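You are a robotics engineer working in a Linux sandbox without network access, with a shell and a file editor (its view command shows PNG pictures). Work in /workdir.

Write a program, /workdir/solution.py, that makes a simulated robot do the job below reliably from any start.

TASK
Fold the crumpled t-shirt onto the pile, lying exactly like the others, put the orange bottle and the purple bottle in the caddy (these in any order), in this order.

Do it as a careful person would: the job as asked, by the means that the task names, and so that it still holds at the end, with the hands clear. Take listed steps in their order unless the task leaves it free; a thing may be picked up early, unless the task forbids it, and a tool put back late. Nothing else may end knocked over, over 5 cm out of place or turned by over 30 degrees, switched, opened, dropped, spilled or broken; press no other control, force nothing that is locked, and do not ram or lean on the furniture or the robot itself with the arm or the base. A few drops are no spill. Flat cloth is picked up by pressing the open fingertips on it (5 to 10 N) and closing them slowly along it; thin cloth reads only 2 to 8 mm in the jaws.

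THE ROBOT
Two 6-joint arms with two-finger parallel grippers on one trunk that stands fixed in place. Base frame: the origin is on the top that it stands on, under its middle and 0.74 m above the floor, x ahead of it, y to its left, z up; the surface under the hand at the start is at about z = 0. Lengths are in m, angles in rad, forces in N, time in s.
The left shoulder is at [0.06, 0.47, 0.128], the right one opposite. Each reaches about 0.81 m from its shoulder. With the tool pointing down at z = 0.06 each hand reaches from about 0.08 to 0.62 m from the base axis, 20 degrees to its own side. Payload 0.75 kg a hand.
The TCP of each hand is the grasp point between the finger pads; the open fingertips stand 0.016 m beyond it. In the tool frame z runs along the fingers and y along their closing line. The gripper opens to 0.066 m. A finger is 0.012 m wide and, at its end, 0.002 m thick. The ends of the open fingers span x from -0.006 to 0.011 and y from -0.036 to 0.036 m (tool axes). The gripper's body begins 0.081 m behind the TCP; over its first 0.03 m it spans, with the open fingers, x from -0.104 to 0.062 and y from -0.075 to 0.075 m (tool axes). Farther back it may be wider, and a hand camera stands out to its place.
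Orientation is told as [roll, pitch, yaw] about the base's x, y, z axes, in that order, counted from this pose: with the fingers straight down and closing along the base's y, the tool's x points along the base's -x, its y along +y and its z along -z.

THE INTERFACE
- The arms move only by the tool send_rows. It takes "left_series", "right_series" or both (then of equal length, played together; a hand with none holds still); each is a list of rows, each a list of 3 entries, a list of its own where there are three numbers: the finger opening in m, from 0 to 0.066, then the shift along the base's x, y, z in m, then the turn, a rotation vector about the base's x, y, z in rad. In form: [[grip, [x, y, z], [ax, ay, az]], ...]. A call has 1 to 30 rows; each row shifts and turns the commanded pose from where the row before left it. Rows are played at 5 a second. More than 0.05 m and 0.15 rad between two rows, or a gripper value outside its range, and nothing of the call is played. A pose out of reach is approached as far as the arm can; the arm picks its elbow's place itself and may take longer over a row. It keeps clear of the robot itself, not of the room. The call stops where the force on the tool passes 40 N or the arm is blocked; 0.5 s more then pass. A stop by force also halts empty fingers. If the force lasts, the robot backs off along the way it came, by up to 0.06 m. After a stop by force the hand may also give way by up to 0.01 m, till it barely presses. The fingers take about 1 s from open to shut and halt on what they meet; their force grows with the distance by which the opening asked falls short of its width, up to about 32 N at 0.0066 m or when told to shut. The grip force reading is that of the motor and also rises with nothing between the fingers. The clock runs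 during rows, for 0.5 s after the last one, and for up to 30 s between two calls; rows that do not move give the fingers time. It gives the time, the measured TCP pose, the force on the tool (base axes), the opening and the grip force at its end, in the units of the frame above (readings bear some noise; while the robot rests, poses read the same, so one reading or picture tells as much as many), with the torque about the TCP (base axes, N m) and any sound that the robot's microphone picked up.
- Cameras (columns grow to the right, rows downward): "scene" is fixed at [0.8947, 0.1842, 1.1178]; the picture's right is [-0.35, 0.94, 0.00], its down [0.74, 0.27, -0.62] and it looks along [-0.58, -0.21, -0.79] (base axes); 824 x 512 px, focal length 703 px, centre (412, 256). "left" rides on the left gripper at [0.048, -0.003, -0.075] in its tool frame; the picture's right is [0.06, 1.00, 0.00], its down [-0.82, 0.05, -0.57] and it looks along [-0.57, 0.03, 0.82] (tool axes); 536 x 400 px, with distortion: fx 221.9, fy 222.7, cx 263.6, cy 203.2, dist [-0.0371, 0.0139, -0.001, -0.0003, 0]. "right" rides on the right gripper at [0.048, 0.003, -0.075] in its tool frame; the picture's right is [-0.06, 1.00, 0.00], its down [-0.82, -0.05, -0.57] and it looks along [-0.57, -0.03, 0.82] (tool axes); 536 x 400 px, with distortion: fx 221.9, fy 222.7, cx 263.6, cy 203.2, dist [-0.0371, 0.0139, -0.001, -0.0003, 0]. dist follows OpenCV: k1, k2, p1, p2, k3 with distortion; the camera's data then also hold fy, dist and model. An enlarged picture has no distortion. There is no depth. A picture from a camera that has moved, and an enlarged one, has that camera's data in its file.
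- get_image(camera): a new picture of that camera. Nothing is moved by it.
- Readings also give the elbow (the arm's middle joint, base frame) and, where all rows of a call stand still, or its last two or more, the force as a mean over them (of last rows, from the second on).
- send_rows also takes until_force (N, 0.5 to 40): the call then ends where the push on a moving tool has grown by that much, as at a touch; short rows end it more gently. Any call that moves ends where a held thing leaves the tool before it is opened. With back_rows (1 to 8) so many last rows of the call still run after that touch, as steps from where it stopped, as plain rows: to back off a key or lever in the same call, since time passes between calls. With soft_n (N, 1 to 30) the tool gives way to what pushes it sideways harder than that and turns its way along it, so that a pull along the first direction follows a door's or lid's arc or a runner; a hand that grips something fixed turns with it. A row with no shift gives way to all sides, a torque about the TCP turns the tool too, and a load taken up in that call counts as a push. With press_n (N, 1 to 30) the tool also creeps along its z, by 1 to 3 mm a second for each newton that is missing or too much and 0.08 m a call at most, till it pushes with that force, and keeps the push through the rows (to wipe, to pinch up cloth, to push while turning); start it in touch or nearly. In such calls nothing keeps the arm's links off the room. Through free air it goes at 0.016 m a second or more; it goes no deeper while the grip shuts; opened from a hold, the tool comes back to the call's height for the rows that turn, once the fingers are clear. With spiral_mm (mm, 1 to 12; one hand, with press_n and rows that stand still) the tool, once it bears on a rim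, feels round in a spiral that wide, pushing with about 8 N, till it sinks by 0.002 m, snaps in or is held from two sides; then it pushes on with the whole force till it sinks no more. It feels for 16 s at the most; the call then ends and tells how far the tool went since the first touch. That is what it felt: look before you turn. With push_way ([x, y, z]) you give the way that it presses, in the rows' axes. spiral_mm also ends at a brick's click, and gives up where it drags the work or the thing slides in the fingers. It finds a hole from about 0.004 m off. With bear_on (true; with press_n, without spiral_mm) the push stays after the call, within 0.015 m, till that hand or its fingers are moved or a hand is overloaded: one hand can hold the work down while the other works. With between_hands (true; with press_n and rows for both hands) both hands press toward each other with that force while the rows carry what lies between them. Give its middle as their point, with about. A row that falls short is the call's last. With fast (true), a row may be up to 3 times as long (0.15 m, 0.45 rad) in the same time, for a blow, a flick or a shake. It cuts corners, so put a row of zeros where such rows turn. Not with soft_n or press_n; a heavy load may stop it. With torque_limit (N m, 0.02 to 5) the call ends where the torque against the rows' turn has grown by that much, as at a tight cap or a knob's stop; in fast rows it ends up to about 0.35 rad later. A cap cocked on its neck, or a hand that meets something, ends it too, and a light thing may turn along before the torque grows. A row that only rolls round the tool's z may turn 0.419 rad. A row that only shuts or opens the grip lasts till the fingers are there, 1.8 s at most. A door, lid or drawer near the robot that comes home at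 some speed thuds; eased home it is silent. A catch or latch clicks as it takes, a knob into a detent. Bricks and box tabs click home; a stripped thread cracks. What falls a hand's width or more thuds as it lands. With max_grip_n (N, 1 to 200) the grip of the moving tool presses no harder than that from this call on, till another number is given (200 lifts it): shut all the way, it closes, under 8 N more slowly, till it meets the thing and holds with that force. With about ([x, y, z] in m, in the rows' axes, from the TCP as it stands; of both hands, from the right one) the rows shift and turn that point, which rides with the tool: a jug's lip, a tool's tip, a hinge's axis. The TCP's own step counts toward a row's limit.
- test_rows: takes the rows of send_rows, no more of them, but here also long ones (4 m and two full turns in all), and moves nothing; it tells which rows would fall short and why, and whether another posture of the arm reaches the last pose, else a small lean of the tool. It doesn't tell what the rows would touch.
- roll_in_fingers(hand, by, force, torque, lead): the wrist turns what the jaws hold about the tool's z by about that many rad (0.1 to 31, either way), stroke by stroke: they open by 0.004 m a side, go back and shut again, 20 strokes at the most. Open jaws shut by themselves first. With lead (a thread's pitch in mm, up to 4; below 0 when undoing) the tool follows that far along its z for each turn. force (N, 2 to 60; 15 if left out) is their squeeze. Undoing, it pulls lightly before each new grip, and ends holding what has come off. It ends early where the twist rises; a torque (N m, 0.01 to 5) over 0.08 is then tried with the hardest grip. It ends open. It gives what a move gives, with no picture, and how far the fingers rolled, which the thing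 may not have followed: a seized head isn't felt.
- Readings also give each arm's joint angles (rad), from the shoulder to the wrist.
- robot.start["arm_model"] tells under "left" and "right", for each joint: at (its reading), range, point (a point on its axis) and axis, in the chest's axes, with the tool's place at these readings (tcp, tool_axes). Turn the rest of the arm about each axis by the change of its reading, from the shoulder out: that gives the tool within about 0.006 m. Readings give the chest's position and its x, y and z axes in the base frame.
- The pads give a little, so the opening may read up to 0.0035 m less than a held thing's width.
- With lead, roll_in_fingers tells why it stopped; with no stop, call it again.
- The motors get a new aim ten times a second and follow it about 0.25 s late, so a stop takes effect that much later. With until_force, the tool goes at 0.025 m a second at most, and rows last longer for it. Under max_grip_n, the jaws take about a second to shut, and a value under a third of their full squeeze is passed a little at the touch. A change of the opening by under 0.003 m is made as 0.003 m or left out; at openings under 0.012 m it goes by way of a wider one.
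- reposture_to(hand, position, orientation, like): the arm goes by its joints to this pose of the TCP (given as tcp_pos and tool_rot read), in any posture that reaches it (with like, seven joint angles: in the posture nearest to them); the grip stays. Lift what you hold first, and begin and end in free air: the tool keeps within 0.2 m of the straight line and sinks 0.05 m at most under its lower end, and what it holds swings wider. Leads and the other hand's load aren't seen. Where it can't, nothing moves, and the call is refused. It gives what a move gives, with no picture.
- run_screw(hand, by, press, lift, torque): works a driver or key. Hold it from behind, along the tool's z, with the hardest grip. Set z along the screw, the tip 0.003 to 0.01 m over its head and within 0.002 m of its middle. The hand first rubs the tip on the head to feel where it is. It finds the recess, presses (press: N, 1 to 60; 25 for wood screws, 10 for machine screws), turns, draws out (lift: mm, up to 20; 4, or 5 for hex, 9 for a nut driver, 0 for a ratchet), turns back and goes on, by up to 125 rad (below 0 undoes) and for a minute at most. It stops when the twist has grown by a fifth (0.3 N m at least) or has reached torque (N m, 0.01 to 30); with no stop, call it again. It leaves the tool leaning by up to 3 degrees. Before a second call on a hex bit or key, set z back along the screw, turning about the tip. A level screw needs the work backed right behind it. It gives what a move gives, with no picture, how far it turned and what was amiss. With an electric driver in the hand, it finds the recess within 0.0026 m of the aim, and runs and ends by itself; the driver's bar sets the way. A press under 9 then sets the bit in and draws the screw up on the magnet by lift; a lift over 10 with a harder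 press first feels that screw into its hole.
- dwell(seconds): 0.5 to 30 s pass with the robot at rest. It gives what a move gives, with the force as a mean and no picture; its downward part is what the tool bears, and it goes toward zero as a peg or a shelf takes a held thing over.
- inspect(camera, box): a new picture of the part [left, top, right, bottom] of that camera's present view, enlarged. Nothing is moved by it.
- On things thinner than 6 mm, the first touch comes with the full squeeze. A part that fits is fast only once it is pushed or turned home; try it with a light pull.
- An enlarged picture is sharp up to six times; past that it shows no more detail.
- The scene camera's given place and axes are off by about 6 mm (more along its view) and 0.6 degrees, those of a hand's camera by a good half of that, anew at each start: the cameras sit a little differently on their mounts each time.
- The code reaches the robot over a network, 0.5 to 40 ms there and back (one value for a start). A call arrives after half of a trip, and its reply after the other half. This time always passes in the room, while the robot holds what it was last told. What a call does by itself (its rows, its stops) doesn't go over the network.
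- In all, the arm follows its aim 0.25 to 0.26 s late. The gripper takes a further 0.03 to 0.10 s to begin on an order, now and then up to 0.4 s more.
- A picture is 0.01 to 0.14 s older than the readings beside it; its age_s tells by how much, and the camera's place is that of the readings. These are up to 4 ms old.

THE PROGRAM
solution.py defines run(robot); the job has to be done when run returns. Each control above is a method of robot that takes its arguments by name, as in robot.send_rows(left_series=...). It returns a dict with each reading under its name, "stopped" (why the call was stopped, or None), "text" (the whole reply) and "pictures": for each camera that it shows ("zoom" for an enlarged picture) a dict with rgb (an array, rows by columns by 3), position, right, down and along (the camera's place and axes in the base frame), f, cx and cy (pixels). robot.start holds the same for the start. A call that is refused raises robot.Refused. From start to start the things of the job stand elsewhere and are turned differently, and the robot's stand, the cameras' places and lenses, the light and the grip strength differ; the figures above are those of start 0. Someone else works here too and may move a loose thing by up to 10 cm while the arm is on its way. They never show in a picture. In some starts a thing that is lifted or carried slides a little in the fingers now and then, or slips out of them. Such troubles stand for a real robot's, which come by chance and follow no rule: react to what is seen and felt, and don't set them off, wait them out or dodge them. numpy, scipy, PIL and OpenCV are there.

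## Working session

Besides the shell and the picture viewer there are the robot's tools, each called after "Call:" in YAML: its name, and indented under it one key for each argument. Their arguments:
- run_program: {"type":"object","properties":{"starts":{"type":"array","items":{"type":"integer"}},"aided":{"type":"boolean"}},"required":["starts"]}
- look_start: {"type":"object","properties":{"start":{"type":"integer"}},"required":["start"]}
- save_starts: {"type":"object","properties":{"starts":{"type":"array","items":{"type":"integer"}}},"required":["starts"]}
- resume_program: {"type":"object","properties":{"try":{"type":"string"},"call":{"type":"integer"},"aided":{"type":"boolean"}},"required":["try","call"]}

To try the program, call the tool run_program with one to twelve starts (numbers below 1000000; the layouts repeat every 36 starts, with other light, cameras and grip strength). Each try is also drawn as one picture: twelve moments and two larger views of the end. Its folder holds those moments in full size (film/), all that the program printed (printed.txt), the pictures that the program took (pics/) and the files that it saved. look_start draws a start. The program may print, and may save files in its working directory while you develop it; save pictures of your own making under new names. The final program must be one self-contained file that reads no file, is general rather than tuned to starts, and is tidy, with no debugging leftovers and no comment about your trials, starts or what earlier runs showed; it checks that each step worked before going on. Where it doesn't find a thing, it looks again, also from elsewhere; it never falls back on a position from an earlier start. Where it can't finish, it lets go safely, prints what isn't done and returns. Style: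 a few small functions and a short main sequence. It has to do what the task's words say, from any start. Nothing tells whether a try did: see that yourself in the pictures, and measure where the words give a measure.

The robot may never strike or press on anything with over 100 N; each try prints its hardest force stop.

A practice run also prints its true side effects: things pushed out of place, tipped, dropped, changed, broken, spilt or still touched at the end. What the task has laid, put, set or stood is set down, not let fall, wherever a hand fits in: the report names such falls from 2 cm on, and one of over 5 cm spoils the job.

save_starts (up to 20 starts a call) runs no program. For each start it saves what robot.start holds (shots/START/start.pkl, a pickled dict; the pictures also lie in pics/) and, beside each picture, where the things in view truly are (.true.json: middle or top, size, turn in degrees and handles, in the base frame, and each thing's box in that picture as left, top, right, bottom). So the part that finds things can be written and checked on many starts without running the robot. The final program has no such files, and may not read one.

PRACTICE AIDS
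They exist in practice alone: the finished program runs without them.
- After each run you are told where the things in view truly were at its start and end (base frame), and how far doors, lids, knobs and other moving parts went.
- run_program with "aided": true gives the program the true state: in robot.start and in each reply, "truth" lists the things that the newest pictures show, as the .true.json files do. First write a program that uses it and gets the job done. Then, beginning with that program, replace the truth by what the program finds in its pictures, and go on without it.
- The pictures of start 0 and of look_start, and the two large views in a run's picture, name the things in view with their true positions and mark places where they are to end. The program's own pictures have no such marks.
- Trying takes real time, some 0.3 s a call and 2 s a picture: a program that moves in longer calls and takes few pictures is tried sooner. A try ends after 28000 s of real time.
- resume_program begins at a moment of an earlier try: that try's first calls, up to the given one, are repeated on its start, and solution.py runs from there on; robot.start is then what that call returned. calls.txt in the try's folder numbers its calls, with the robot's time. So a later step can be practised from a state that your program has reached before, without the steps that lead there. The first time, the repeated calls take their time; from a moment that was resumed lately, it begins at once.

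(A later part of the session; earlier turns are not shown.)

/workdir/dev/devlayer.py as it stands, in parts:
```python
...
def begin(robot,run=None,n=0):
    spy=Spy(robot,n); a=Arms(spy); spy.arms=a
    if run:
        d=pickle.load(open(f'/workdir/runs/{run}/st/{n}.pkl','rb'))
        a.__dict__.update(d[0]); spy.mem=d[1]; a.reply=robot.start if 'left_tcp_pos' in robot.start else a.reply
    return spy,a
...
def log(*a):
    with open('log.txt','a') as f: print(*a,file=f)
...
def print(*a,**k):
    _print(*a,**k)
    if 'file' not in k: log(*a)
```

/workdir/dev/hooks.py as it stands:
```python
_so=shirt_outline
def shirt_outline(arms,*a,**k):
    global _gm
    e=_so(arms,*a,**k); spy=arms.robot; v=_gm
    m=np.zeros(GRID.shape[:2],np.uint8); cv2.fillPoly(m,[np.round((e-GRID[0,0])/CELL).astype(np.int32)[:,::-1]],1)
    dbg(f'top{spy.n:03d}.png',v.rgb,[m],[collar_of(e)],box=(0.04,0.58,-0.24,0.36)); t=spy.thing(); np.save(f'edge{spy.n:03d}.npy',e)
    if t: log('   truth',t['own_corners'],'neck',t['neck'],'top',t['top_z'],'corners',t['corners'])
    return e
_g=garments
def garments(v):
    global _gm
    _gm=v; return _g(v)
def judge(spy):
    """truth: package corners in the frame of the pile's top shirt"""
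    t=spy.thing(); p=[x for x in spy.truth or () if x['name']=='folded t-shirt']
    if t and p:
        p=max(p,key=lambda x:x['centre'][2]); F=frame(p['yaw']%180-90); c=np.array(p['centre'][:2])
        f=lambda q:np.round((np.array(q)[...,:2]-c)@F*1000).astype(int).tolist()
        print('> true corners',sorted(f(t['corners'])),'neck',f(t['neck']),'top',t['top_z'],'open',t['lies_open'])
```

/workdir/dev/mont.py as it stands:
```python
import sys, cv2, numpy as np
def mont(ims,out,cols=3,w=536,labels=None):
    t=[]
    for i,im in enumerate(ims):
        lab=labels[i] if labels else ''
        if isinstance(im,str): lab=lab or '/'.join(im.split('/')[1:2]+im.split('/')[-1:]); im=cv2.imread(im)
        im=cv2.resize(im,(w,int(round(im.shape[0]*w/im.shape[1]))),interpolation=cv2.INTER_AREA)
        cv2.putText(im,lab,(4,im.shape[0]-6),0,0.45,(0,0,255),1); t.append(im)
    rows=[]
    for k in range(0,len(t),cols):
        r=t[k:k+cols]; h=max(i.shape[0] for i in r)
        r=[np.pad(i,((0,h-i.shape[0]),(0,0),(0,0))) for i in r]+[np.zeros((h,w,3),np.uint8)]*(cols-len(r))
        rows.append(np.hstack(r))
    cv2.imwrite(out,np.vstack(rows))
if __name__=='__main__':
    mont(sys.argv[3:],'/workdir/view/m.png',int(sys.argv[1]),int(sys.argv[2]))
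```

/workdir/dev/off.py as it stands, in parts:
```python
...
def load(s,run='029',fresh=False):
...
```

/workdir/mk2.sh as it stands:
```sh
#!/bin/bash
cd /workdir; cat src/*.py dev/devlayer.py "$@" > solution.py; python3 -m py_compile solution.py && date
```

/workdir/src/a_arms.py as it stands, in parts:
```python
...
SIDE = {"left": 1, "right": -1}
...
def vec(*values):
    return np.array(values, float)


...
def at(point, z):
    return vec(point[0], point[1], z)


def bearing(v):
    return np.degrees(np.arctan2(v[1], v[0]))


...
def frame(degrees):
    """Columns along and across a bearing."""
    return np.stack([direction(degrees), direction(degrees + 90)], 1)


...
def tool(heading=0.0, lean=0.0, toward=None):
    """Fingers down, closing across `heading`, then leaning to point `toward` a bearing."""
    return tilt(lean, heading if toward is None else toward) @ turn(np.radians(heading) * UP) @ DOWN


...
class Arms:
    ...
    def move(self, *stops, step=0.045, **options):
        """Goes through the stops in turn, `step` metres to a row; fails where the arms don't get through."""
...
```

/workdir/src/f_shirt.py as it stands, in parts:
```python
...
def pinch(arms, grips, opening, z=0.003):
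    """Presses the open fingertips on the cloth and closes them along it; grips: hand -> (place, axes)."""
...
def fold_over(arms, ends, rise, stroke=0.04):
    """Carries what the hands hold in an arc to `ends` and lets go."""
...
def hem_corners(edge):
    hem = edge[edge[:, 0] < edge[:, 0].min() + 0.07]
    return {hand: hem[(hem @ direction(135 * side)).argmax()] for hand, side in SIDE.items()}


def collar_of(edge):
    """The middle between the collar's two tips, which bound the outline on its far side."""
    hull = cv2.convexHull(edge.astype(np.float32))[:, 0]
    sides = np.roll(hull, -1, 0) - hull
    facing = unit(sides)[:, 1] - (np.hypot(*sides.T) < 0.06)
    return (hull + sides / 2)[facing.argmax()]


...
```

Call:
run_program:
  starts: [0,1,2,10,11,14,23,25,27,31,56,35]
  aided: true

```text
start 0: the program ran to its end; ended at 353 s after 219 calls; force stops 0; side effects: none; picture: runs/034_start0/film.png
truly, at the start (base frame, m): painting t-shirt middle [0.289, 0.098, 0.032], its own corners (two of the hem, then the upper outer ends) [[0.367, 0.082, 0.001], [0.295, 0.093, 0.001], [0.267, 0.207, 0.001], [0.322, 0.009, 0.001]], the middle of its top edge [0.213, 0.142, 0.005], 21% lying open; orange bottle middle [0.415, -0.182, 0.044], turned 152.0 degrees; paint caddy top [0.241, -0.174, 0.004], turned 84.0 degrees; purple bottle middle [0.416, -0.314, 0.044], turned -143.0 degrees; caddy middle [0.241, -0.174, 0.02], turned 84.0 degrees
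truly, at the end (base frame, m): painting t-shirt middle [0.404, 0.553, 0.066], its own corners (two of the hem, then the upper outer ends) [[0.322, 0.479, 0.053], [0.32, 0.575, 0.055], [0.392, 0.549, 0.092], [0.379, 0.518, 0.075]], the middle of its top edge [0.284, 0.546, 0.051], 27% lying open; orange bottle middle [0.247, -0.146, 0.048], turned -170.0 degrees; paint caddy top [0.241, -0.174, 0.004], turned 84.0 degrees; purple bottle middle [0.242, -0.203, 0.048], turned -79.0 degrees; folded t-shirt middle [0.361, 0.561, 0.039], turned 90.0 degrees; caddy middle [0.241, -0.174, 0.02], turned 84.0 degrees; folded t-shirt middle [0.353, 0.559, 0.018], turned 88.0 degrees; shirt board middle [0.357, 0.558, 0.004], turned 89.0 degrees
slip 31
slip 41
> true corners [[-77, -84], [-68, 73], [115, 86], [132, -82]] neck [-78, -15] top 0.101 open 0.27

start 1: the program ran to its end; ended at 314 s after 192 calls; force stops 0; side effects: none; picture: runs/034_start1/film.png
truly, at the start (base frame, m): painting t-shirt middle [0.272, 0.044, 0.032], its own corners (two of the hem, then the upper outer ends) [[0.349, 0.064, 0.001], [0.279, 0.042, 0.001], [0.205, 0.133, 0.001], [0.341, -0.021, 0.001]], the middle of its top edge [0.185, 0.051, 0.005], 20% lying open; orange bottle middle [0.444, -0.199, 0.044], turned 108.0 degrees; paint caddy top [0.286, -0.271, 0.004], turned -86.0 degrees; purple bottle middle [0.389, -0.338, 0.044], turned -79.0 degrees; folded t-shirt middle [0.35, 0.497, 0.039], turned 80.0 degrees; folded t-shirt middle [0.342, 0.503, 0.018], turned 79.0 degrees; shirt board middle [0.345, 0.495, 0.004], turned 79.0 degrees; caddy middle [0.286, -0.271, 0.02], turned -86.0 degrees
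truly, at the end (base frame, m): painting t-shirt middle [0.391, 0.492, 0.063], its own corners (two of the hem, then the upper outer ends) [[0.311, 0.395, 0.006], [0.325, 0.585, 0.055], [0.34, 0.473, 0.069], [0.395, 0.452, 0.056]], the middle of its top edge [0.267, 0.51, 0.051], 31% lying open; orange bottle middle [0.288, -0.24, 0.048], turned 180.0 degrees; paint caddy top [0.286, -0.271, 0.004], turned -86.0 degrees; purple bottle middle [0.291, -0.298, 0.048], turned 23.0 degrees; folded t-shirt middle [0.353, 0.506, 0.039], turned 80.0 degrees; caddy middle [0.286, -0.271, 0.02], turned -86.0 degrees; folded t-shirt middle [0.346, 0.511, 0.018], turned 78.0 degrees; shirt board middle [0.349, 0.504, 0.004], turned 79.0 degrees
> true corners [[-85, 90], [-79, -78], [122, 95], [127, -96]] neck [-85, -11] top 0.09 open 0.31

start 2: the program ran to its end; ended at 338 s after 195 calls; force stops 0; side effects: none; picture: runs/034_start2/film.png
truly, at the start (base frame, m): painting t-shirt middle [0.261, 0.126, 0.032], its own corners (two of the hem, then the upper outer ends) [[0.34, 0.133, 0.001], [0.268, 0.122, 0.001], [0.207, 0.223, 0.001], [0.319, 0.051, 0.001]], the middle of its top edge [0.175, 0.145, 0.005], 21% lying open; orange bottle middle [0.436, -0.185, 0.044], turned 84.0 degrees; paint caddy top [0.263, -0.24, 0.004], turned -50.0 degrees; purple bottle middle [0.408, -0.296, 0.044], turned 133.0 degrees; caddy middle [0.263, -0.24, 0.02], turned -50.0 degrees
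truly, at the end (base frame, m): painting t-shirt middle [0.34, 0.533, 0.065], its own corners (two of the hem, then the upper outer ends) [[0.265, 0.447, 0.051], [0.243, 0.591, 0.057], [0.303, 0.493, 0.074], [0.352, 0.494, 0.072]], the middle of its top edge [0.224, 0.523, 0.051], 30% lying open; orange bottle middle [0.487, -0.367, 0.044], turned 104.0 degrees; purple bottle middle [0.408, -0.296, 0.044], turned 133.0 degrees; folded t-shirt middle [0.319, 0.527, 0.039], turned 100.0 degrees; folded t-shirt middle [0.31, 0.518, 0.018], turned 99.0 degrees; caddy middle [0.263, -0.24, 0.02], turned -50.0 degrees; shirt board middle [0.316, 0.523, 0.004], turned 99.0 degrees
slip 31
> true corners [[-98, -59], [-79, 107], [102, -101], [108, 88]] neck [-93, 10] top 0.09 open 0.29
FAILED 195 a move was cut short (stopped in row 3 (right hand): the held thing left the tool; the commanded pose is now the measured one)

start 10: the program ran to its end; ended at 72 s after 49 calls; force stops 0; side effects: paint shirt is still touched; picture: runs/034_start10/film.png
truly, at the start (base frame, m): painting t-shirt middle [0.348, 0.175, 0.032], its own corners (two of the hem, then the upper outer ends) [[0.419, 0.212, 0.001], [0.356, 0.175, 0.001], [0.262, 0.246, 0.001], [0.43, 0.128, 0.001]], the middle of its top edge [0.262, 0.162, 0.005], 21% lying open; orange bottle middle [0.442, -0.206, 0.044], turned 46.0 degrees; paint caddy top [0.269, -0.187, 0.004], turned 123.0 degrees; purple bottle middle [0.426, -0.299, 0.044], turned -87.0 degrees; caddy middle [0.269, -0.187, 0.02], turned 123.0 degrees
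truly, at the end (base frame, m): painting t-shirt middle [0.35, 0.178, 0.029], its own corners (two of the hem, then the upper outer ends) [[0.419, 0.215, 0.001], [0.355, 0.177, 0.001], [0.254, 0.233, 0.0], [0.447, 0.134, 0.001]], the middle of its top edge [0.261, 0.16, 0.006], 21% lying open; orange bottle middle [0.332, -0.312, 0.044], turned -45.0 degrees; paint caddy top [0.269, -0.187, 0.004], turned 123.0 degrees; purple bottle middle [0.426, -0.299, 0.044], turned -87.0 degrees; folded t-shirt middle [0.335, 0.509, 0.018], turned 99.0 degrees; shirt board middle [0.34, 0.515, 0.004], turned 100.0 degrees; folded t-shirt middle [0.344, 0.519, 0.039], turned 101.0 degrees; caddy middle [0.269, -0.187, 0.02], turned 123.0 degrees
FAILED 49 the cloth can't be pinched up

start 11: the program ran to its end; ended at 319 s after 193 calls; force stops 0; side effects: none; picture: runs/034_start11/film.png
truly, at the start (base frame, m): painting t-shirt middle [0.271, 0.149, 0.032], its own corners (two of the hem, then the upper outer ends) [[0.351, 0.139, 0.001], [0.278, 0.145, 0.001], [0.241, 0.256, 0.001], [0.312, 0.063, 0.001]], the middle of its top edge [0.193, 0.188, 0.005], 21% lying open; orange bottle middle [0.421, -0.157, 0.044], turned 163.0 degrees; paint caddy top [0.259, -0.226, 0.004], turned 99.0 degrees; purple bottle middle [0.39, -0.302, 0.044], turned -106.0 degrees; caddy middle [0.259, -0.226, 0.02], turned 99.0 degrees
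truly, at the end (base frame, m): painting t-shirt middle [0.447, 0.531, 0.061], its own corners (two of the hem, then the upper outer ends) [[0.408, 0.479, 0.054], [0.402, 0.61, 0.051], [0.397, 0.519, 0.053], [0.436, 0.539, 0.07]], the middle of its top edge [0.313, 0.519, 0.053], 32% lying open; orange bottle middle [0.253, -0.198, 0.048], turned -117.0 degrees; paint caddy top [0.259, -0.226, 0.004], turned 99.0 degrees; purple bottle middle [0.264, -0.257, 0.048], turned -27.0 degrees; caddy middle [0.259, -0.226, 0.02], turned 99.0 degrees; folded t-shirt middle [0.403, 0.535, 0.039], turned 91.0 degrees; folded t-shirt middle [0.395, 0.533, 0.018], turned 89.0 degrees; shirt board middle [0.399, 0.532, 0.004], turned 90.0 degrees
> true corners [[-91, 86], [-70, -87], [123, 103], [145, -92]] neck [-90, -13] top 0.09 open 0.33

start 14: the program ran to its end; ended at 297 s after 193 calls; force stops 0; side effects: none; picture: runs/034_start14/film.png
truly, at the start (base frame, m): painting t-shirt middle [0.217, 0.073, 0.032], its own corners (two of the hem, then the upper outer ends) [[0.288, 0.11, 0.001], [0.225, 0.073, 0.001], [0.131, 0.144, 0.001], [0.299, 0.026, 0.001]], the middle of its top edge [0.131, 0.059, 0.005], 21% lying open; orange bottle middle [0.362, -0.279, 0.044], turned 124.0 degrees; paint caddy top [0.208, -0.322, 0.004], turned 75.0 degrees; purple bottle middle [0.314, -0.393, 0.044], turned 63.0 degrees; folded t-shirt middle [0.335, 0.422, 0.039], turned 72.0 degrees; folded t-shirt middle [0.328, 0.423, 0.018], turned 70.0 degrees; shirt board middle [0.33, 0.421, 0.004], turned 71.0 degrees; caddy middle [0.208, -0.322, 0.02], turned 75.0 degrees
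truly, at the end (base frame, m): painting t-shirt middle [0.366, 0.423, 0.066], its own corners (two of the hem, then the upper outer ends) [[0.298, 0.411, 0.055], [0.363, 0.531, 0.043], [0.322, 0.479, 0.056], [0.34, 0.399, 0.073]], the middle of its top edge [0.238, 0.461, 0.051], 29% lying open; orange bottle middle [0.212, -0.294, 0.048], turned 179.0 degrees; paint caddy top [0.208, -0.322, 0.004], turned 75.0 degrees; purple bottle middle [0.201, -0.35, 0.048], turned 148.0 degrees; folded t-shirt middle [0.338, 0.427, 0.039], turned 73.0 degrees; folded t-shirt middle [0.331, 0.428, 0.018], turned 72.0 degrees; caddy middle [0.208, -0.322, 0.02], turned 75.0 degrees; shirt board middle [0.333, 0.425, 0.004], turned 72.0 degrees
> true corners [[-116, 75], [-90, -64], [110, -89], [116, 96]] neck [-106, 4] top 0.099 open 0.29

start 23: the program ran to its end; ended at 221 s after 126 calls; force stops 0; side effects: paint shirt is still touched; picture: runs/034_start23/film.png
truly, at the start (base frame, m): painting t-shirt middle [0.347, 0.088, 0.032], its own corners (two of the hem, then the upper outer ends) [[0.425, 0.071, 0.001], [0.352, 0.083, 0.001], [0.325, 0.197, 0.001], [0.38, -0.001, 0.001]], the middle of its top edge [0.271, 0.132, 0.005], 21% lying open; orange bottle middle [0.419, -0.273, 0.044], turned 169.0 degrees; paint caddy top [0.248, -0.321, 0.004], turned 97.0 degrees; purple bottle middle [0.428, -0.35, 0.044], turned 86.0 degrees; folded t-shirt middle [0.344, 0.431, 0.039], turned 105.0 degrees; shirt board middle [0.341, 0.427, 0.004], turned 105.0 degrees; caddy middle [0.248, -0.321, 0.02], turned 97.0 degrees
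truly, at the end (base frame, m): painting t-shirt middle [0.348, 0.007, 0.013], its own corners (two of the hem, then the upper outer ends) [[0.412, -0.026, 0.057], [0.25, -0.077, 0.023], [0.395, -0.027, 0.009], [0.339, -0.001, 0.012]], the middle of its top edge [0.487, 0.034, 0.002], 35% lying open; orange bottle middle [0.495, -0.423, 0.044], turned 88.0 degrees; paint caddy top [0.248, -0.321, 0.004], turned 97.0 degrees; purple bottle middle [0.428, -0.35, 0.044], turned 86.0 degrees; caddy middle [0.248, -0.321, 0.02], turned 97.0 degrees; folded t-shirt middle [0.336, 0.422, 0.018], turned 104.0 degrees; shirt board middle [0.341, 0.427, 0.004], turned 105.0 degrees; folded t-shirt middle [0.344, 0.431, 0.039], turned 105.0 degrees
FAILED 126 the cloth is not in the fingers

start 25: the program ran to its end; ended at 210 s after 125 calls; force stops 0; side effects: paint shirt is still touched; picture: runs/034_start25/film.png
truly, at the start (base frame, m): painting t-shirt middle [0.14, 0.128, 0.032], its own corners (two of the hem, then the upper outer ends) [[0.212, 0.161, 0.001], [0.147, 0.128, 0.001], [0.058, 0.203, 0.001], [0.219, 0.076, 0.001]], the middle of its top edge [0.053, 0.119, 0.005], 20% lying open; orange bottle middle [0.336, -0.13, 0.044], turned -177.0 degrees; paint caddy top [0.132, -0.25, 0.004], turned 97.0 degrees; purple bottle middle [0.279, -0.255, 0.044], turned 136.0 degrees; caddy middle [0.132, -0.25, 0.02], turned 97.0 degrees
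truly, at the end (base frame, m): painting t-shirt middle [0.316, 0.035, 0.003], its own corners (two of the hem, then the upper outer ends) [[0.089, -0.121, 0.002], [0.092, 0.18, 0.01], [0.451, 0.221, 0.009], [0.433, -0.158, 0.004]], the middle of its top edge [0.484, 0.041, -0.032], 89% lying open; orange bottle middle [0.367, -0.322, 0.044], turned -177.0 degrees; paint caddy top [0.132, -0.25, 0.004], turned 97.0 degrees; purple bottle middle [0.264, -0.34, 0.044], turned 126.0 degrees; caddy middle [0.132, -0.25, 0.02], turned 97.0 degrees; folded t-shirt middle [0.294, 0.527, 0.018], turned 97.0 degrees; shirt board middle [0.3, 0.533, 0.004], turned 97.0 degrees
FAILED 125 the shirt does not lie flat

start 27: the program ran to its end; ended at 327 s after 203 calls; force stops 0; side effects: none; picture: runs/034_start27/film.png
truly, at the start (base frame, m): painting t-shirt middle [0.363, 0.124, 0.032], its own corners (two of the hem, then the upper outer ends) [[0.443, 0.128, 0.001], [0.37, 0.12, 0.001], [0.314, 0.223, 0.001], [0.418, 0.046, 0.001]], the middle of its top edge [0.279, 0.147, 0.005], 21% lying open; orange bottle middle [0.443, -0.186, 0.044], turned -123.0 degrees; paint caddy top [0.259, -0.235, 0.004], turned 74.0 degrees; purple bottle middle [0.436, -0.296, 0.044], turned -19.0 degrees; folded t-shirt middle [0.366, 0.515, 0.039], turned 108.0 degrees; folded t-shirt middle [0.358, 0.508, 0.018], turned 106.0 degrees; shirt board middle [0.363, 0.511, 0.004], turned 107.0 degrees; caddy middle [0.259, -0.235, 0.02], turned 74.0 degrees
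truly, at the end (base frame, m): painting t-shirt middle [0.388, 0.532, 0.061], its own corners (two of the hem, then the upper outer ends) [[0.359, 0.448, 0.059], [0.317, 0.611, 0.028], [0.286, 0.566, 0.051], [0.414, 0.465, 0.071]], the middle of its top edge [0.262, 0.479, 0.051], 36% lying open; orange bottle middle [0.267, -0.205, 0.048], turned -67.0 degrees; purple bottle middle [0.252, -0.257, 0.048], turned 28.0 degrees; caddy middle [0.259, -0.235, 0.02], turned 74.0 degrees; folded t-shirt middle [0.365, 0.524, 0.039], turned 107.0 degrees; folded t-shirt middle [0.358, 0.516, 0.018], turned 105.0 degrees; shirt board middle [0.363, 0.519, 0.004], turned 106.0 degrees
> true corners [[-103, -94], [-88, 105], [99, 105], [106, -109]] neck [-112, -15] top 0.091 open 0.36

start 31: the program ran to its end; ended at 217 s after 133 calls; force stops 0; side effects: shirt board was pushed out of place; paint shirt is still touched; picture: runs/034_start31/film.png
truly, at the start (base frame, m): painting t-shirt middle [0.299, 0.202, 0.032], its own corners (two of the hem, then the upper outer ends) [[0.375, 0.177, 0.001], [0.304, 0.197, 0.001], [0.29, 0.313, 0.001], [0.322, 0.11, 0.001]], the middle of its top edge [0.229, 0.255, 0.005], 21% lying open; orange bottle middle [0.412, -0.141, 0.044], turned -180.0 degrees; paint caddy top [0.279, -0.194, 0.004], turned -103.0 degrees; purple bottle middle [0.432, -0.292, 0.044], turned 49.0 degrees; caddy middle [0.279, -0.194, 0.02], turned -103.0 degrees
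truly, at the end (base frame, m): painting t-shirt middle [0.194, 0.295, 0.261], its own corners (two of the hem, then the upper outer ends) [[0.191, 0.291, 0.188], [0.262, 0.345, 0.159], [0.169, 0.283, 0.239], [0.179, 0.302, 0.251]], the middle of its top edge [0.163, 0.296, 0.144], 10% lying open; orange bottle middle [0.347, -0.34, 0.044], turned -119.0 degrees; paint caddy top [0.279, -0.194, 0.004], turned -103.0 degrees; purple bottle middle [0.432, -0.292, 0.044], turned 49.0 degrees; folded t-shirt middle [0.293, 0.31, 0.039], turned 82.0 degrees; folded t-shirt middle [0.285, 0.316, 0.018], turned 80.0 degrees; shirt board middle [0.289, 0.308, 0.004], turned 81.0 degrees
FAILED 133 the left hand does not get to its place

start 56: the program ran to its end; ended at 308 s after 193 calls; force stops 0; side effects: none; picture: runs/034_start56/film.png
truly, at the start (base frame, m): painting t-shirt middle [0.321, -0.028, 0.032], its own corners (two of the hem, then the upper outer ends) [[0.401, -0.023, 0.001], [0.328, -0.032, 0.001], [0.271, 0.071, 0.001], [0.377, -0.105, 0.001]], the middle of its top edge [0.237, -0.006, 0.005], 21% lying open; orange bottle middle [0.442, -0.285, 0.044], turned -38.0 degrees; paint caddy top [0.282, -0.269, 0.004], turned 59.0 degrees; purple bottle middle [0.417, -0.356, 0.044], turned -109.0 degrees; folded t-shirt middle [0.305, 0.423, 0.039], turned 76.0 degrees; folded t-shirt middle [0.298, 0.426, 0.018], turned 75.0 degrees; shirt board middle [0.301, 0.421, 0.004], turned 75.0 degrees; caddy middle [0.282, -0.269, 0.02], turned 59.0 degrees
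truly, at the end (base frame, m): painting t-shirt middle [0.342, 0.4, 0.065], its own corners (two of the hem, then the upper outer ends) [[0.25, 0.37, 0.056], [0.293, 0.497, 0.058], [0.311, 0.397, 0.075], [0.325, 0.38, 0.061]], the middle of its top edge [0.233, 0.432, 0.051], 29% lying open; orange bottle middle [0.297, -0.243, 0.048], turned -18.0 degrees; paint caddy top [0.282, -0.269, 0.004], turned 59.0 degrees; purple bottle middle [0.267, -0.293, 0.048], turned -68.0 degrees; folded t-shirt middle [0.313, 0.414, 0.039], turned 79.0 degrees; folded t-shirt middle [0.306, 0.423, 0.018], turned 78.0 degrees; caddy middle [0.282, -0.269, 0.02], turned 59.0 degrees; shirt board middle [0.31, 0.426, 0.004], turned 76.0 degrees
> true corners [[-67, 97], [-56, -99], [110, -105], [114, 90]] neck [-81, 3] top 0.091 open 0.29

start 35: the program ran to its end; ended at 304 s after 194 calls; force stops 0; side effects: none; picture: runs/034_start35/film.png
truly, at the start (base frame, m): painting t-shirt middle [0.272, 0.078, 0.032], its own corners (two of the hem, then the upper outer ends) [[0.346, 0.049, 0.001], [0.276, 0.072, 0.001], [0.267, 0.189, 0.001], [0.29, -0.015, 0.001]], the middle of its top edge [0.204, 0.133, 0.005], 21% lying open; orange bottle middle [0.442, -0.201, 0.044], turned 10.0 degrees; paint caddy top [0.246, -0.19, 0.004], turned 72.0 degrees; purple bottle middle [0.364, -0.306, 0.044], turned 168.0 degrees; caddy middle [0.246, -0.19, 0.02], turned 72.0 degrees
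truly, at the end (base frame, m): painting t-shirt middle [0.363, 0.555, 0.063], its own corners (two of the hem, then the upper outer ends) [[0.27, 0.508, 0.052], [0.287, 0.614, 0.059], [0.338, 0.535, 0.066], [0.349, 0.559, 0.055]], the middle of its top edge [0.245, 0.589, 0.051], 30% lying open; orange bottle middle [0.254, -0.162, 0.048], turned 62.0 degrees; paint caddy top [0.246, -0.19, 0.004], turned 72.0 degrees; purple bottle middle [0.236, -0.213, 0.048], turned -140.0 degrees; folded t-shirt middle [0.325, 0.567, 0.039], turned 79.0 degrees; caddy middle [0.246, -0.19, 0.02], turned 72.0 degrees; folded t-shirt middle [0.317, 0.572, 0.018], turned 78.0 degrees; shirt board middle [0.32, 0.565, 0.004], turned 78.0 degrees
> true corners [[-74, -76], [-70, 96], [108, -109], [121, 100]] neck [-83, 7] top 0.091 open 0.3
```

```bash
cd /workdir && for s in 0 1 2 11 14 27; do ls runs/034_start$s/top*.png | tail -5; done > /tmp/l; python3 dev/mont.py 5 380 $(head -20 /tmp/l)
```

```text
(no output)
```

View /workdir/view/m.png

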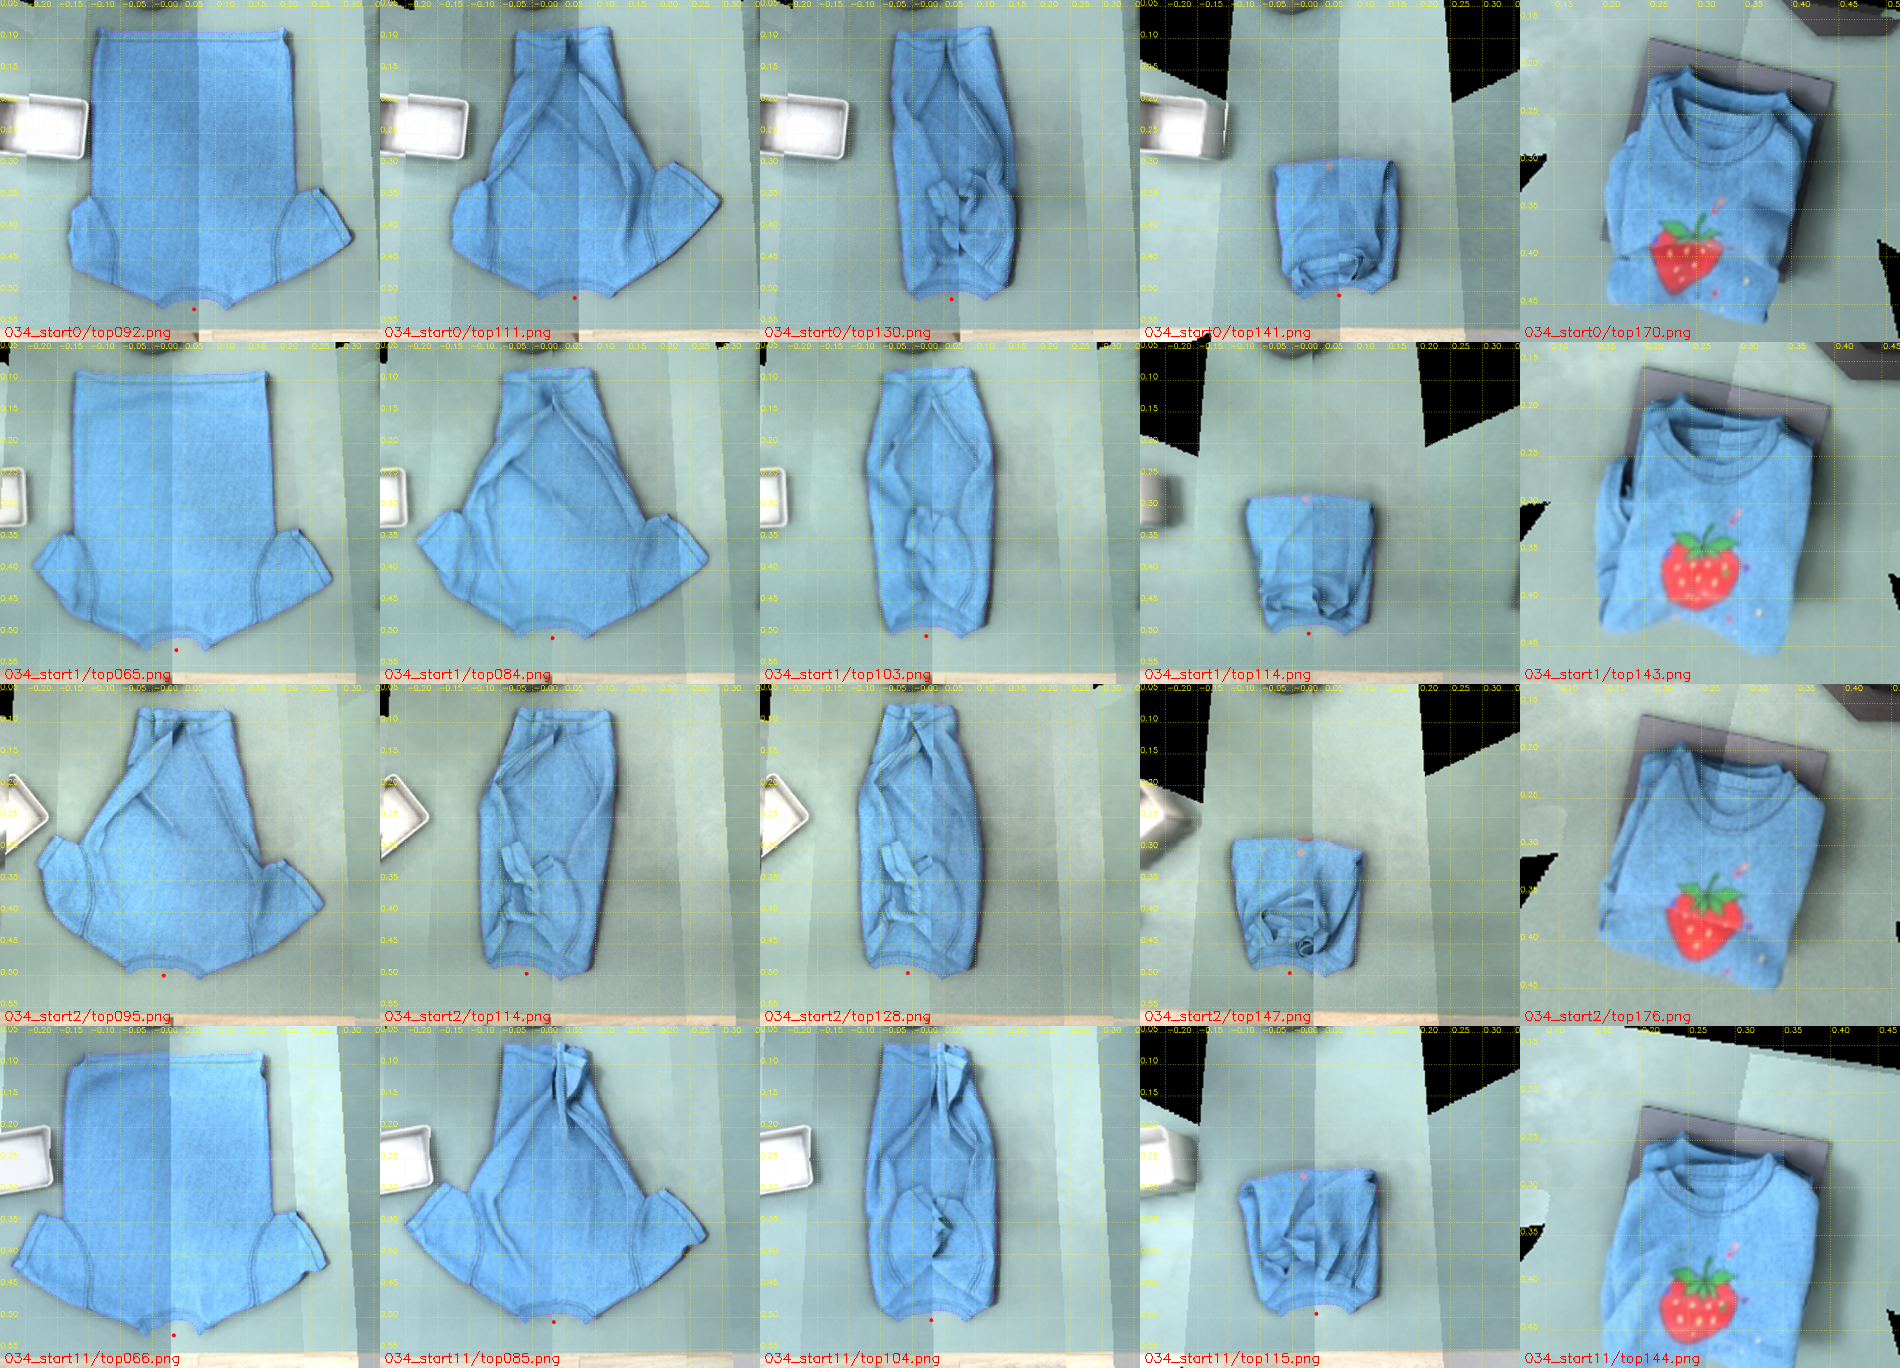

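```bash
cd /workdir && grep -A14 -m1 '^fold' runs/034_start1/log.txt | cut -c1-150; echo; tail -12 runs/034_start10/log.txt | cut -c1-150; echo; tail -5 runs/034_start31/log.txt | cut -c1-330; echo; grep -E '^(fold|flat)' runs/034_start23/log.txt | cut -c1-150; tail -5 runs/034_start23/log.txt | cut -c1-150; grep -E '^(flat)' runs/034_start25/log.txt | cut -c1-150; grep -h -B1 -A1 'left the tool' runs/03[34]*/log.txt | cut -c1-150; python3 dev/mont.py 4 460 $(ls runs/034_start1/pics/*_left.png | tail -9 | head -2) $(ls runs/034_start23/top*.png | tail -3) runs/034_start10/top*.png $(ls runs/034_start25/top*.png | head -4 | tail -2)
```

```text
fold [0.526 0.037] 0.9 {'left': np.float64(0.14524552615060213), 'right': np.float64(0.14890715904387553)}
[66] fold_sides.pinch:727 t=100.5 w=980 | l [136 175  19] F[0 0 2] g0.0353 | r [ 141 -116   22] F[0 2 3] g0.0364 
[67] fold_sides.pinch:728 t=101.6 w=995 | l [134 175   4] F[ 1 -1  2] g0.0353 | r [ 137 -117    3] F[0 1 2] g0.0364 
[68] fold_sides.pinch:729 t=103.5 w=1041 | l [134 172   1] F[ 0 -2  7] g0.0022 | r [ 138 -112   -2] F[-1  4 10] g0.0029 
[69] fold_sides.fold_over:754 t=106.7 w=1103 | l [139  83  22] F[ 0 -1  2] g0.0022 
[70] fold_over.unroll:746 t=107.8 w=1115 | l [138  79  11] F[0 0 2] g0.0162 
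[71] fold_over.unroll:747 t=110.0 w=1142 | l [141  23  20] F[-1  4  1] g0.0598 
[72] fold_over.unroll:748 t=111.1 w=1152 | l [142   8 112] F[ 0  0 -3] g0.0598 
[73] run.fold_sides:848 t=113.1 w=1169 | l [298 257 186] F[ 1  0 -3] g0.0598 
[74] fold_sides.fold_over:754 t=116.2 w=1201 | r [141 -22  18] F[ 0 -3  1] g0.0025 
[75] fold_over.unroll:746 t=117.3 w=1212 | r [140 -11  13] F[ 0 -1  3] g0.0155 
[76] fold_over.unroll:747 t=119.5 w=1234 | r [140  43  19] F[-1 -6  0] g0.0598 
[77] fold_over.unroll:748 t=120.6 w=1246 | r [142  59 108] F[ 1  0 -4] g0.0598 
[78] run.fold_sides:848 t=122.6 w=1256 | r [ 302 -195  196] F[4 4 1] g0.0598 
[79] shirt_outline.look:397 t=125.9 w=1261 | l [310 270 293] F[-4  1 -3] g0.0659 | r [ 307 -213  292] F[-3 -3 -4] g0.0659 

[39] spread_by_cuffs.pinch:727 t=52.8 w=139 | l [274 227  22] F[1 0 1] g0.0365 | r [444 113  16] F[ 0 -1  1] g0.0365 
[40] spread_by_cuffs.pinch:728 t=53.9 w=149 | l [271 220   4] F[ 0 -1  1] g0.0365 | r [444 124  15] F[-3 -7  9] g0.036 
[41] spread_by_cuffs.pinch:729 t=60.1 w=288 | l [271 221   1] F[1 0 9] g0.0058 | r [441 130  11] F[-3 -8  9] g0.0 
[42] pinch.rise:184 t=60.8 w=305 | r [441 125  13] F[ 7 10  1] g0.0 
[43] spread_by_cuffs.pinch:727 t=62.3 w=340 | r [435 125  32] F[-2 -3  0] g0.0358 
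[44] spread_by_cuffs.pinch:728 t=63.6 w=369 | r [437 127  14] F[ 2  3 11] g0.0355 
[45] spread_by_cuffs.pinch:729 t=66.0 w=421 | r [436 130  10] F[-6 -8  8] g0.0 
[46] pinch.rise:184 t=67.1 w=449 | r [438 123  12] F[6 8 0] g0.0 
[47] spread_by_cuffs.pinch:727 t=68.6 w=474 | r [440 122  38] F[1 1 1] g0.0355 
[48] spread_by_cuffs.pinch:728 t=70.2 w=512 | r [445 127  29] F[ 0 -3 15] g0.0355 
[49] spread_by_cuffs.pinch:729 t=71.9 w=552 | r [442 125  28] F[ 2  2 14] g0.0 
FAILED 49 the cloth can't be pinched up

[130] lay_on_pile.pinch:728 t=208.5 w=1921 | l [309 159  10] F[-2  2  5] g0.0464 | r [303  -7  11] F[0 0 4] g0.0439 
[131] lay_on_pile.pinch:729 t=210.6 w=1961 | l [311 157   8] F[-2  3  9] g0.006 | r [305  -5   9] F[-2 -3  9] g0.0085 
[132] run.lay_on_pile:873 t=214.0 w=2046 | l [410 155 332] F[-5  3 -5] g0.0058 | r [403  -3 311] F[ 0  1 -2] g0.0083 
[133] run.lay_on_pile:881 t=216.9 w=2148 | l [214 370 326] F[ 1 -2  2] g0.0056 | r [165 226 330] F[-2 -8 -2] g0.0081 {'left hand out of reach, approached as far as the arm can': 'row 11 (row 11: joint 5 at its end (1 is at the shoulder); short by 0.029 m and 0.122 rad)'}
FAILED 133 the left hand does not get to its place

flat? {'left': array([0.192, 0.222]), 'right': array([ 0.144, -0.068])} [0.459 0.075] [0.305 0.346] 0.294
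flat? {'left': array([0.076, 0.158]), 'right': array([ 0.092, -0.136])} [0.528 0.037] [0.468 0.469] 0.294
fold [0.528 0.037] 3.4 {'left': np.float64(0.15391524069625426), 'right': np.float64(0.1488338556227016)}
fold [0.506 0.023] 3.4 {'left': np.float64(0.2404144403979222), 'right': np.float64(0.17764808869053675)}
fold [0.511 0.009] 3.4 {'left': np.float64(0.12414192032854729), 'right': np.float64(0.03872968092927775)}
[123] halve.pinch:727 t=208.3 w=1861 | r [110 -61  31] F[0 0 2] g0.0402 
[124] halve.pinch:728 t=209.4 w=1874 | r [108 -62   9] F[-2 -7 13] g0.04 
[125] halve.pinch:729 t=215.5 w=1927 | r [114 -62   7] F[ 2 -4  8] g0.0033 
[126] halve.fold_over:754 t=220.9 w=2043 | l [413  73  29] F[ 0 -1  1] g0.0 | r [419 -54  36] F[0 1 3] g0.0032 
FAILED 126 the cloth is not in the fingers
flat? {'left': array([0.184, 0.188]), 'right': array([ 0.18 , -0.096])} [0.456 0.007] [0.327 0.295] 0.284
flat? {'left': array([0.094, 0.172]), 'right': array([ 0.09 , -0.122])} [ 0.49  -0.016] [0.438 0.414] 0.294
flat? {'left': array([0.092, 0.182]), 'right': array([ 0.096, -0.114])} [ 0.488 -0.011] [0.441 0.405] 0.296
flat? {'left': array([0.094, 0.176]), 'right': array([ 0.092, -0.114])} [ 0.486 -0.011] [0.434 0.407] 0.29
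flat? {'left': array([0.09 , 0.176]), 'right': array([ 0.096, -0.122])} [ 0.488 -0.009] [0.439 0.408] 0.298
[30] make_room.pick_bottle:617 t=34.9 w=115 | r [ 437 -289   34] F[-1 -1  3] g0.0367 
[31] run.make_room:665 t=36.5 w=118 | r [ 449 -318  143] F[ 0  1 -2] g0.0 {'stopped': 'stopped in row 6 (right hand): the held thing left the tool; th
FAILED 31 a move was cut short (stopped in row 6 (right hand): the held thing left the tool; the commanded pose is now the measured one)
--
[30] make_room.pick_bottle:617 t=35.5 w=102 | r [ 413 -152   34] F[2 2 7] g0.0366 
[31] run.make_room:665 t=37.4 w=106 | r [ 446 -222   71] F[-1 -2 -2] g0.0211 {'stopped': 'stopped in row 5 (right hand): the held thing left the tool;
FAILED 31 a move was cut short (stopped in row 5 (right hand): the held thing left the tool; the commanded pose is now the measured one)
--
[175] stow_bottle.pick_bottle:617 t=295.4 w=2065 | r [ 454 -324   31] F[-3  0 -1] g0.0367 
[176] run.stow_bottle:693 t=296.6 w=2066 | r [ 456 -324  141] F[ 0  0 -3] g0.0 {'stopped': 'stopped in row 3 (right hand): the held thing left the too
FAILED 176 a move was cut short (stopped in row 3 (right hand): the held thing left the tool; the commanded pose is now the measured one)
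--
[30] make_room.pick_bottle:622 t=34.8 w=88 | r [ 414 -184   33] F[ 0 -1  2] g0.0364 
[31] run.make_room:670 t=37.6 w=91 | r [ 338 -291   77] F[ 0 -1  0] g0.0 {'stopped': 'stopped in row 8 (right hand): the held thing left the tool; the
slip 31
--
[40] make_room.pick_bottle:622 t=47.3 w=103 | r [ 370 -251   32] F[-3 -3  2] g0.0364 
[41] run.make_room:670 t=49.6 w=107 | r [ 349 -283   75] F[0 0 1] g0.0205 {'stopped': 'stopped in row 6 (right hand): the held thing left the tool; th
slip 41
--
[30] make_room.pick_bottle:622 t=35.5 w=108 | r [ 436 -195   33] F[-2 -1  2] g0.0363 
[31] run.make_room:670 t=37.6 w=112 | r [ 466 -291   72] F[-2 -1  1] g0.0192 {'stopped': 'stopped in row 6 (right hand): the held thing left the tool;
slip 31
--
[194] stow_bottle.pick_bottle:622 t=336.3 w=2765 | r [ 492 -360   36] F[1 0 7] g0.0363 
[195] run.stow_bottle:698 t=337.5 w=2767 | r [ 489 -361  134] F[ 2  0 -2] g0.0022 {'stopped': 'stopped in row 3 (right hand): the held thing left the 
FAILED 195 a move was cut short (stopped in row 3 (right hand): the held thing left the tool; the commanded pose is now the measured one)
```

View /workdir/view/m.png

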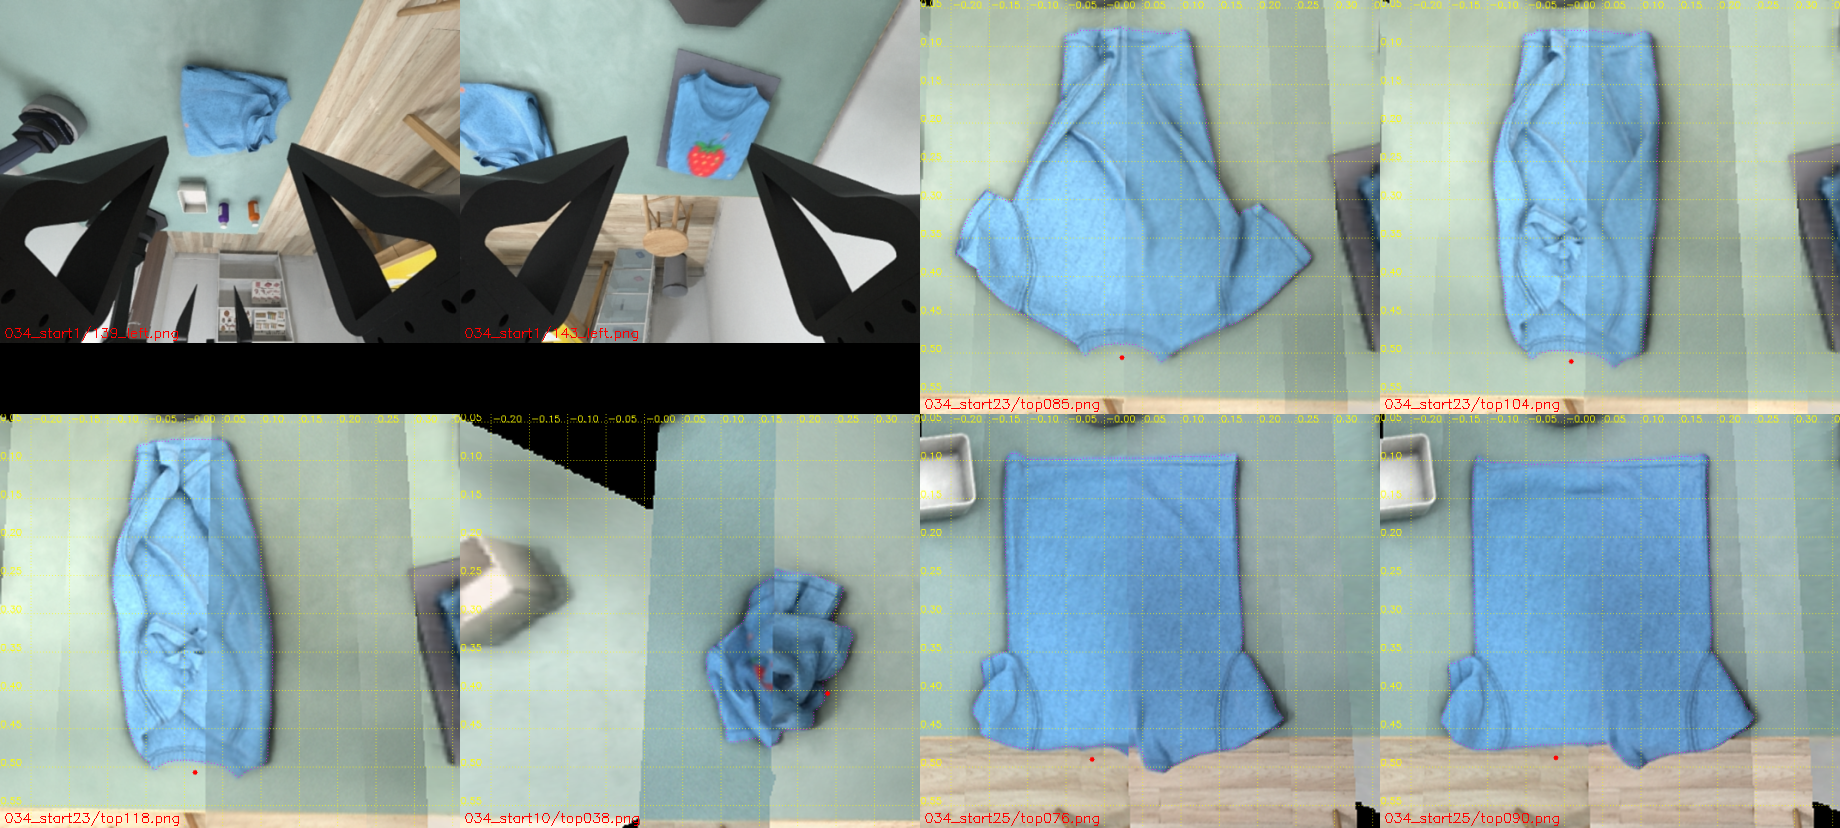

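```bash
cd /workdir && cat > dev/e30.py <<'E'
import re
R=int(re.search(r'runs/(\d+)_',os.getcwd()).group(1)) if 'runs/' in os.getcwd() else 0
def fs(arms,lane,edge,steps):
    foot=sum(hem_corners(edge).values())/2
    for level,inset,span,shift,rise,heights,stroke in steps:
        collar=collar_of(edge); angle=bearing(collar-foot); along,across=((edge-collar)@frame(angle)).T
        if level<-0.3: level=max(level,np.percentile(along,3)+0.035)
        out={hand:(side*across[abs(along-level)<0.008]).max()-inset for hand,side in SIDE.items()}
        log('fold',collar,angle,out)
        pinch(arms,{hand:(collar+frame(angle)@vec(level,SIDE[hand]*out[hand]),tool(angle)) for hand in SIDE},0.036)
        for hand,z in zip(SIDE,heights):
            fold_over(arms,{hand:at(collar+frame(angle)@vec(level+shift,SIDE[hand]*(span-out[hand])),z)},rise,stroke)
            arms.move({hand:(vec(0.3,lane+SIDE[hand]*0.23,0.18),)})
        edge=shirt_outline(arms,vec(0.31,lane))
    collar=collar_of(edge); angle=bearing(collar-foot); along,across=((edge-collar)@frame(angle)).T
    print('collar',collar,'len',-along.min().round(3),[(int(across[abs(along+l)<0.006].min()*1000),int(across[abs(along+l)<0.006].max()*1000)) for l in (0.04,0.1,0.16,0.22,0.3,0.38)])
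    return edge,angle
SL=(-0.125,0.012,0.22,0.003,0.09,(0.021,0.027),0.04)
VAR=[[(-0.39,0.006,0.193,0.02,0.07,(0.012,0.012),0.04),SL],
     [(-0.39,0.006,0.21,0.02,0.05,(0.012,0.012),0.04),SL],
     [(-0.39,0.006,0.21,0.012,0.05,(0.016,0.016),0.04),SL],
     [SL,(-0.39,0.006,0.205,-0.012,0.05,(0.014,0.014),0.04)]]
def run(robot):
    spy,arms=begin(robot,'034_start1',65); M=spy.mem; print('variant',R%4,time.strftime('%X'))
    try: edge,angle=fs(arms,M['lane'],np.load('/workdir/runs/034_start1/edge065.npy'),VAR[R%4])
    except Failed as e: print('FAILED',spy.n,str(e)[:200])
    print(time.strftime('%X'))
E
sed -n '64,67p' runs/034_start1/calls.txt | cut -c1-100; ./mk2.sh dev/hooks.py dev/e30.py
```

```text
64 96.3 s get_image
65 96.4 s get_image
66 100.5 s send_rows
67 101.6 s send_rows
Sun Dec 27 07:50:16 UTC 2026
```

Call:
resume_program:
  try: "034_start1"
  call: 65
  aided: true

```text
start 1: the program ran to its end; ended at 164 s after 38 calls; force stops 0; side effects: none; picture: runs/035_start1/film.png
truly, at the start (base frame, m): painting t-shirt middle [0.272, 0.044, 0.032], its own corners (two of the hem, then the upper outer ends) [[0.349, 0.064, 0.001], [0.279, 0.042, 0.001], [0.205, 0.133, 0.001], [0.341, -0.021, 0.001]], the middle of its top edge [0.185, 0.051, 0.005], 20% lying open; orange bottle middle [0.444, -0.199, 0.044], turned 108.0 degrees; paint caddy top [0.286, -0.271, 0.004], turned -86.0 degrees; purple bottle middle [0.389, -0.338, 0.044], turned -79.0 degrees; folded t-shirt middle [0.35, 0.497, 0.039], turned 80.0 degrees; folded t-shirt middle [0.342, 0.503, 0.018], turned 79.0 degrees; shirt board middle [0.345, 0.495, 0.004], turned 79.0 degrees; caddy middle [0.286, -0.271, 0.02], turned -86.0 degrees
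truly, at the end (base frame, m): painting t-shirt middle [0.292, 0.04, 0.007], its own corners (two of the hem, then the upper outer ends) [[0.081, -0.001, 0.007], [0.075, 0.091, 0.018], [0.396, 0.008, 0.012], [0.357, 0.045, 0.013]], the middle of its top edge [0.49, 0.039, 0.002], 57% lying open; orange bottle middle [0.493, -0.317, 0.044], turned 107.0 degrees; paint caddy top [0.286, -0.271, 0.004], turned -86.0 degrees; purple bottle middle [0.389, -0.338, 0.044], turned -79.0 degrees; caddy middle [0.286, -0.271, 0.02], turned -86.0 degrees; folded t-shirt middle [0.35, 0.497, 0.039], turned 80.0 degrees; folded t-shirt middle [0.342, 0.503, 0.018], turned 79.0 degrees; shirt board middle [0.345, 0.495, 0.004], turned 79.0 degrees
variant 3 07:56:37
collar [0.508 0.039] len 0.437 [(-92, 98), (-95, 101), (-91, 104), (-94, 107), (-94, 109), (-88, 103)]
08:02:41
```

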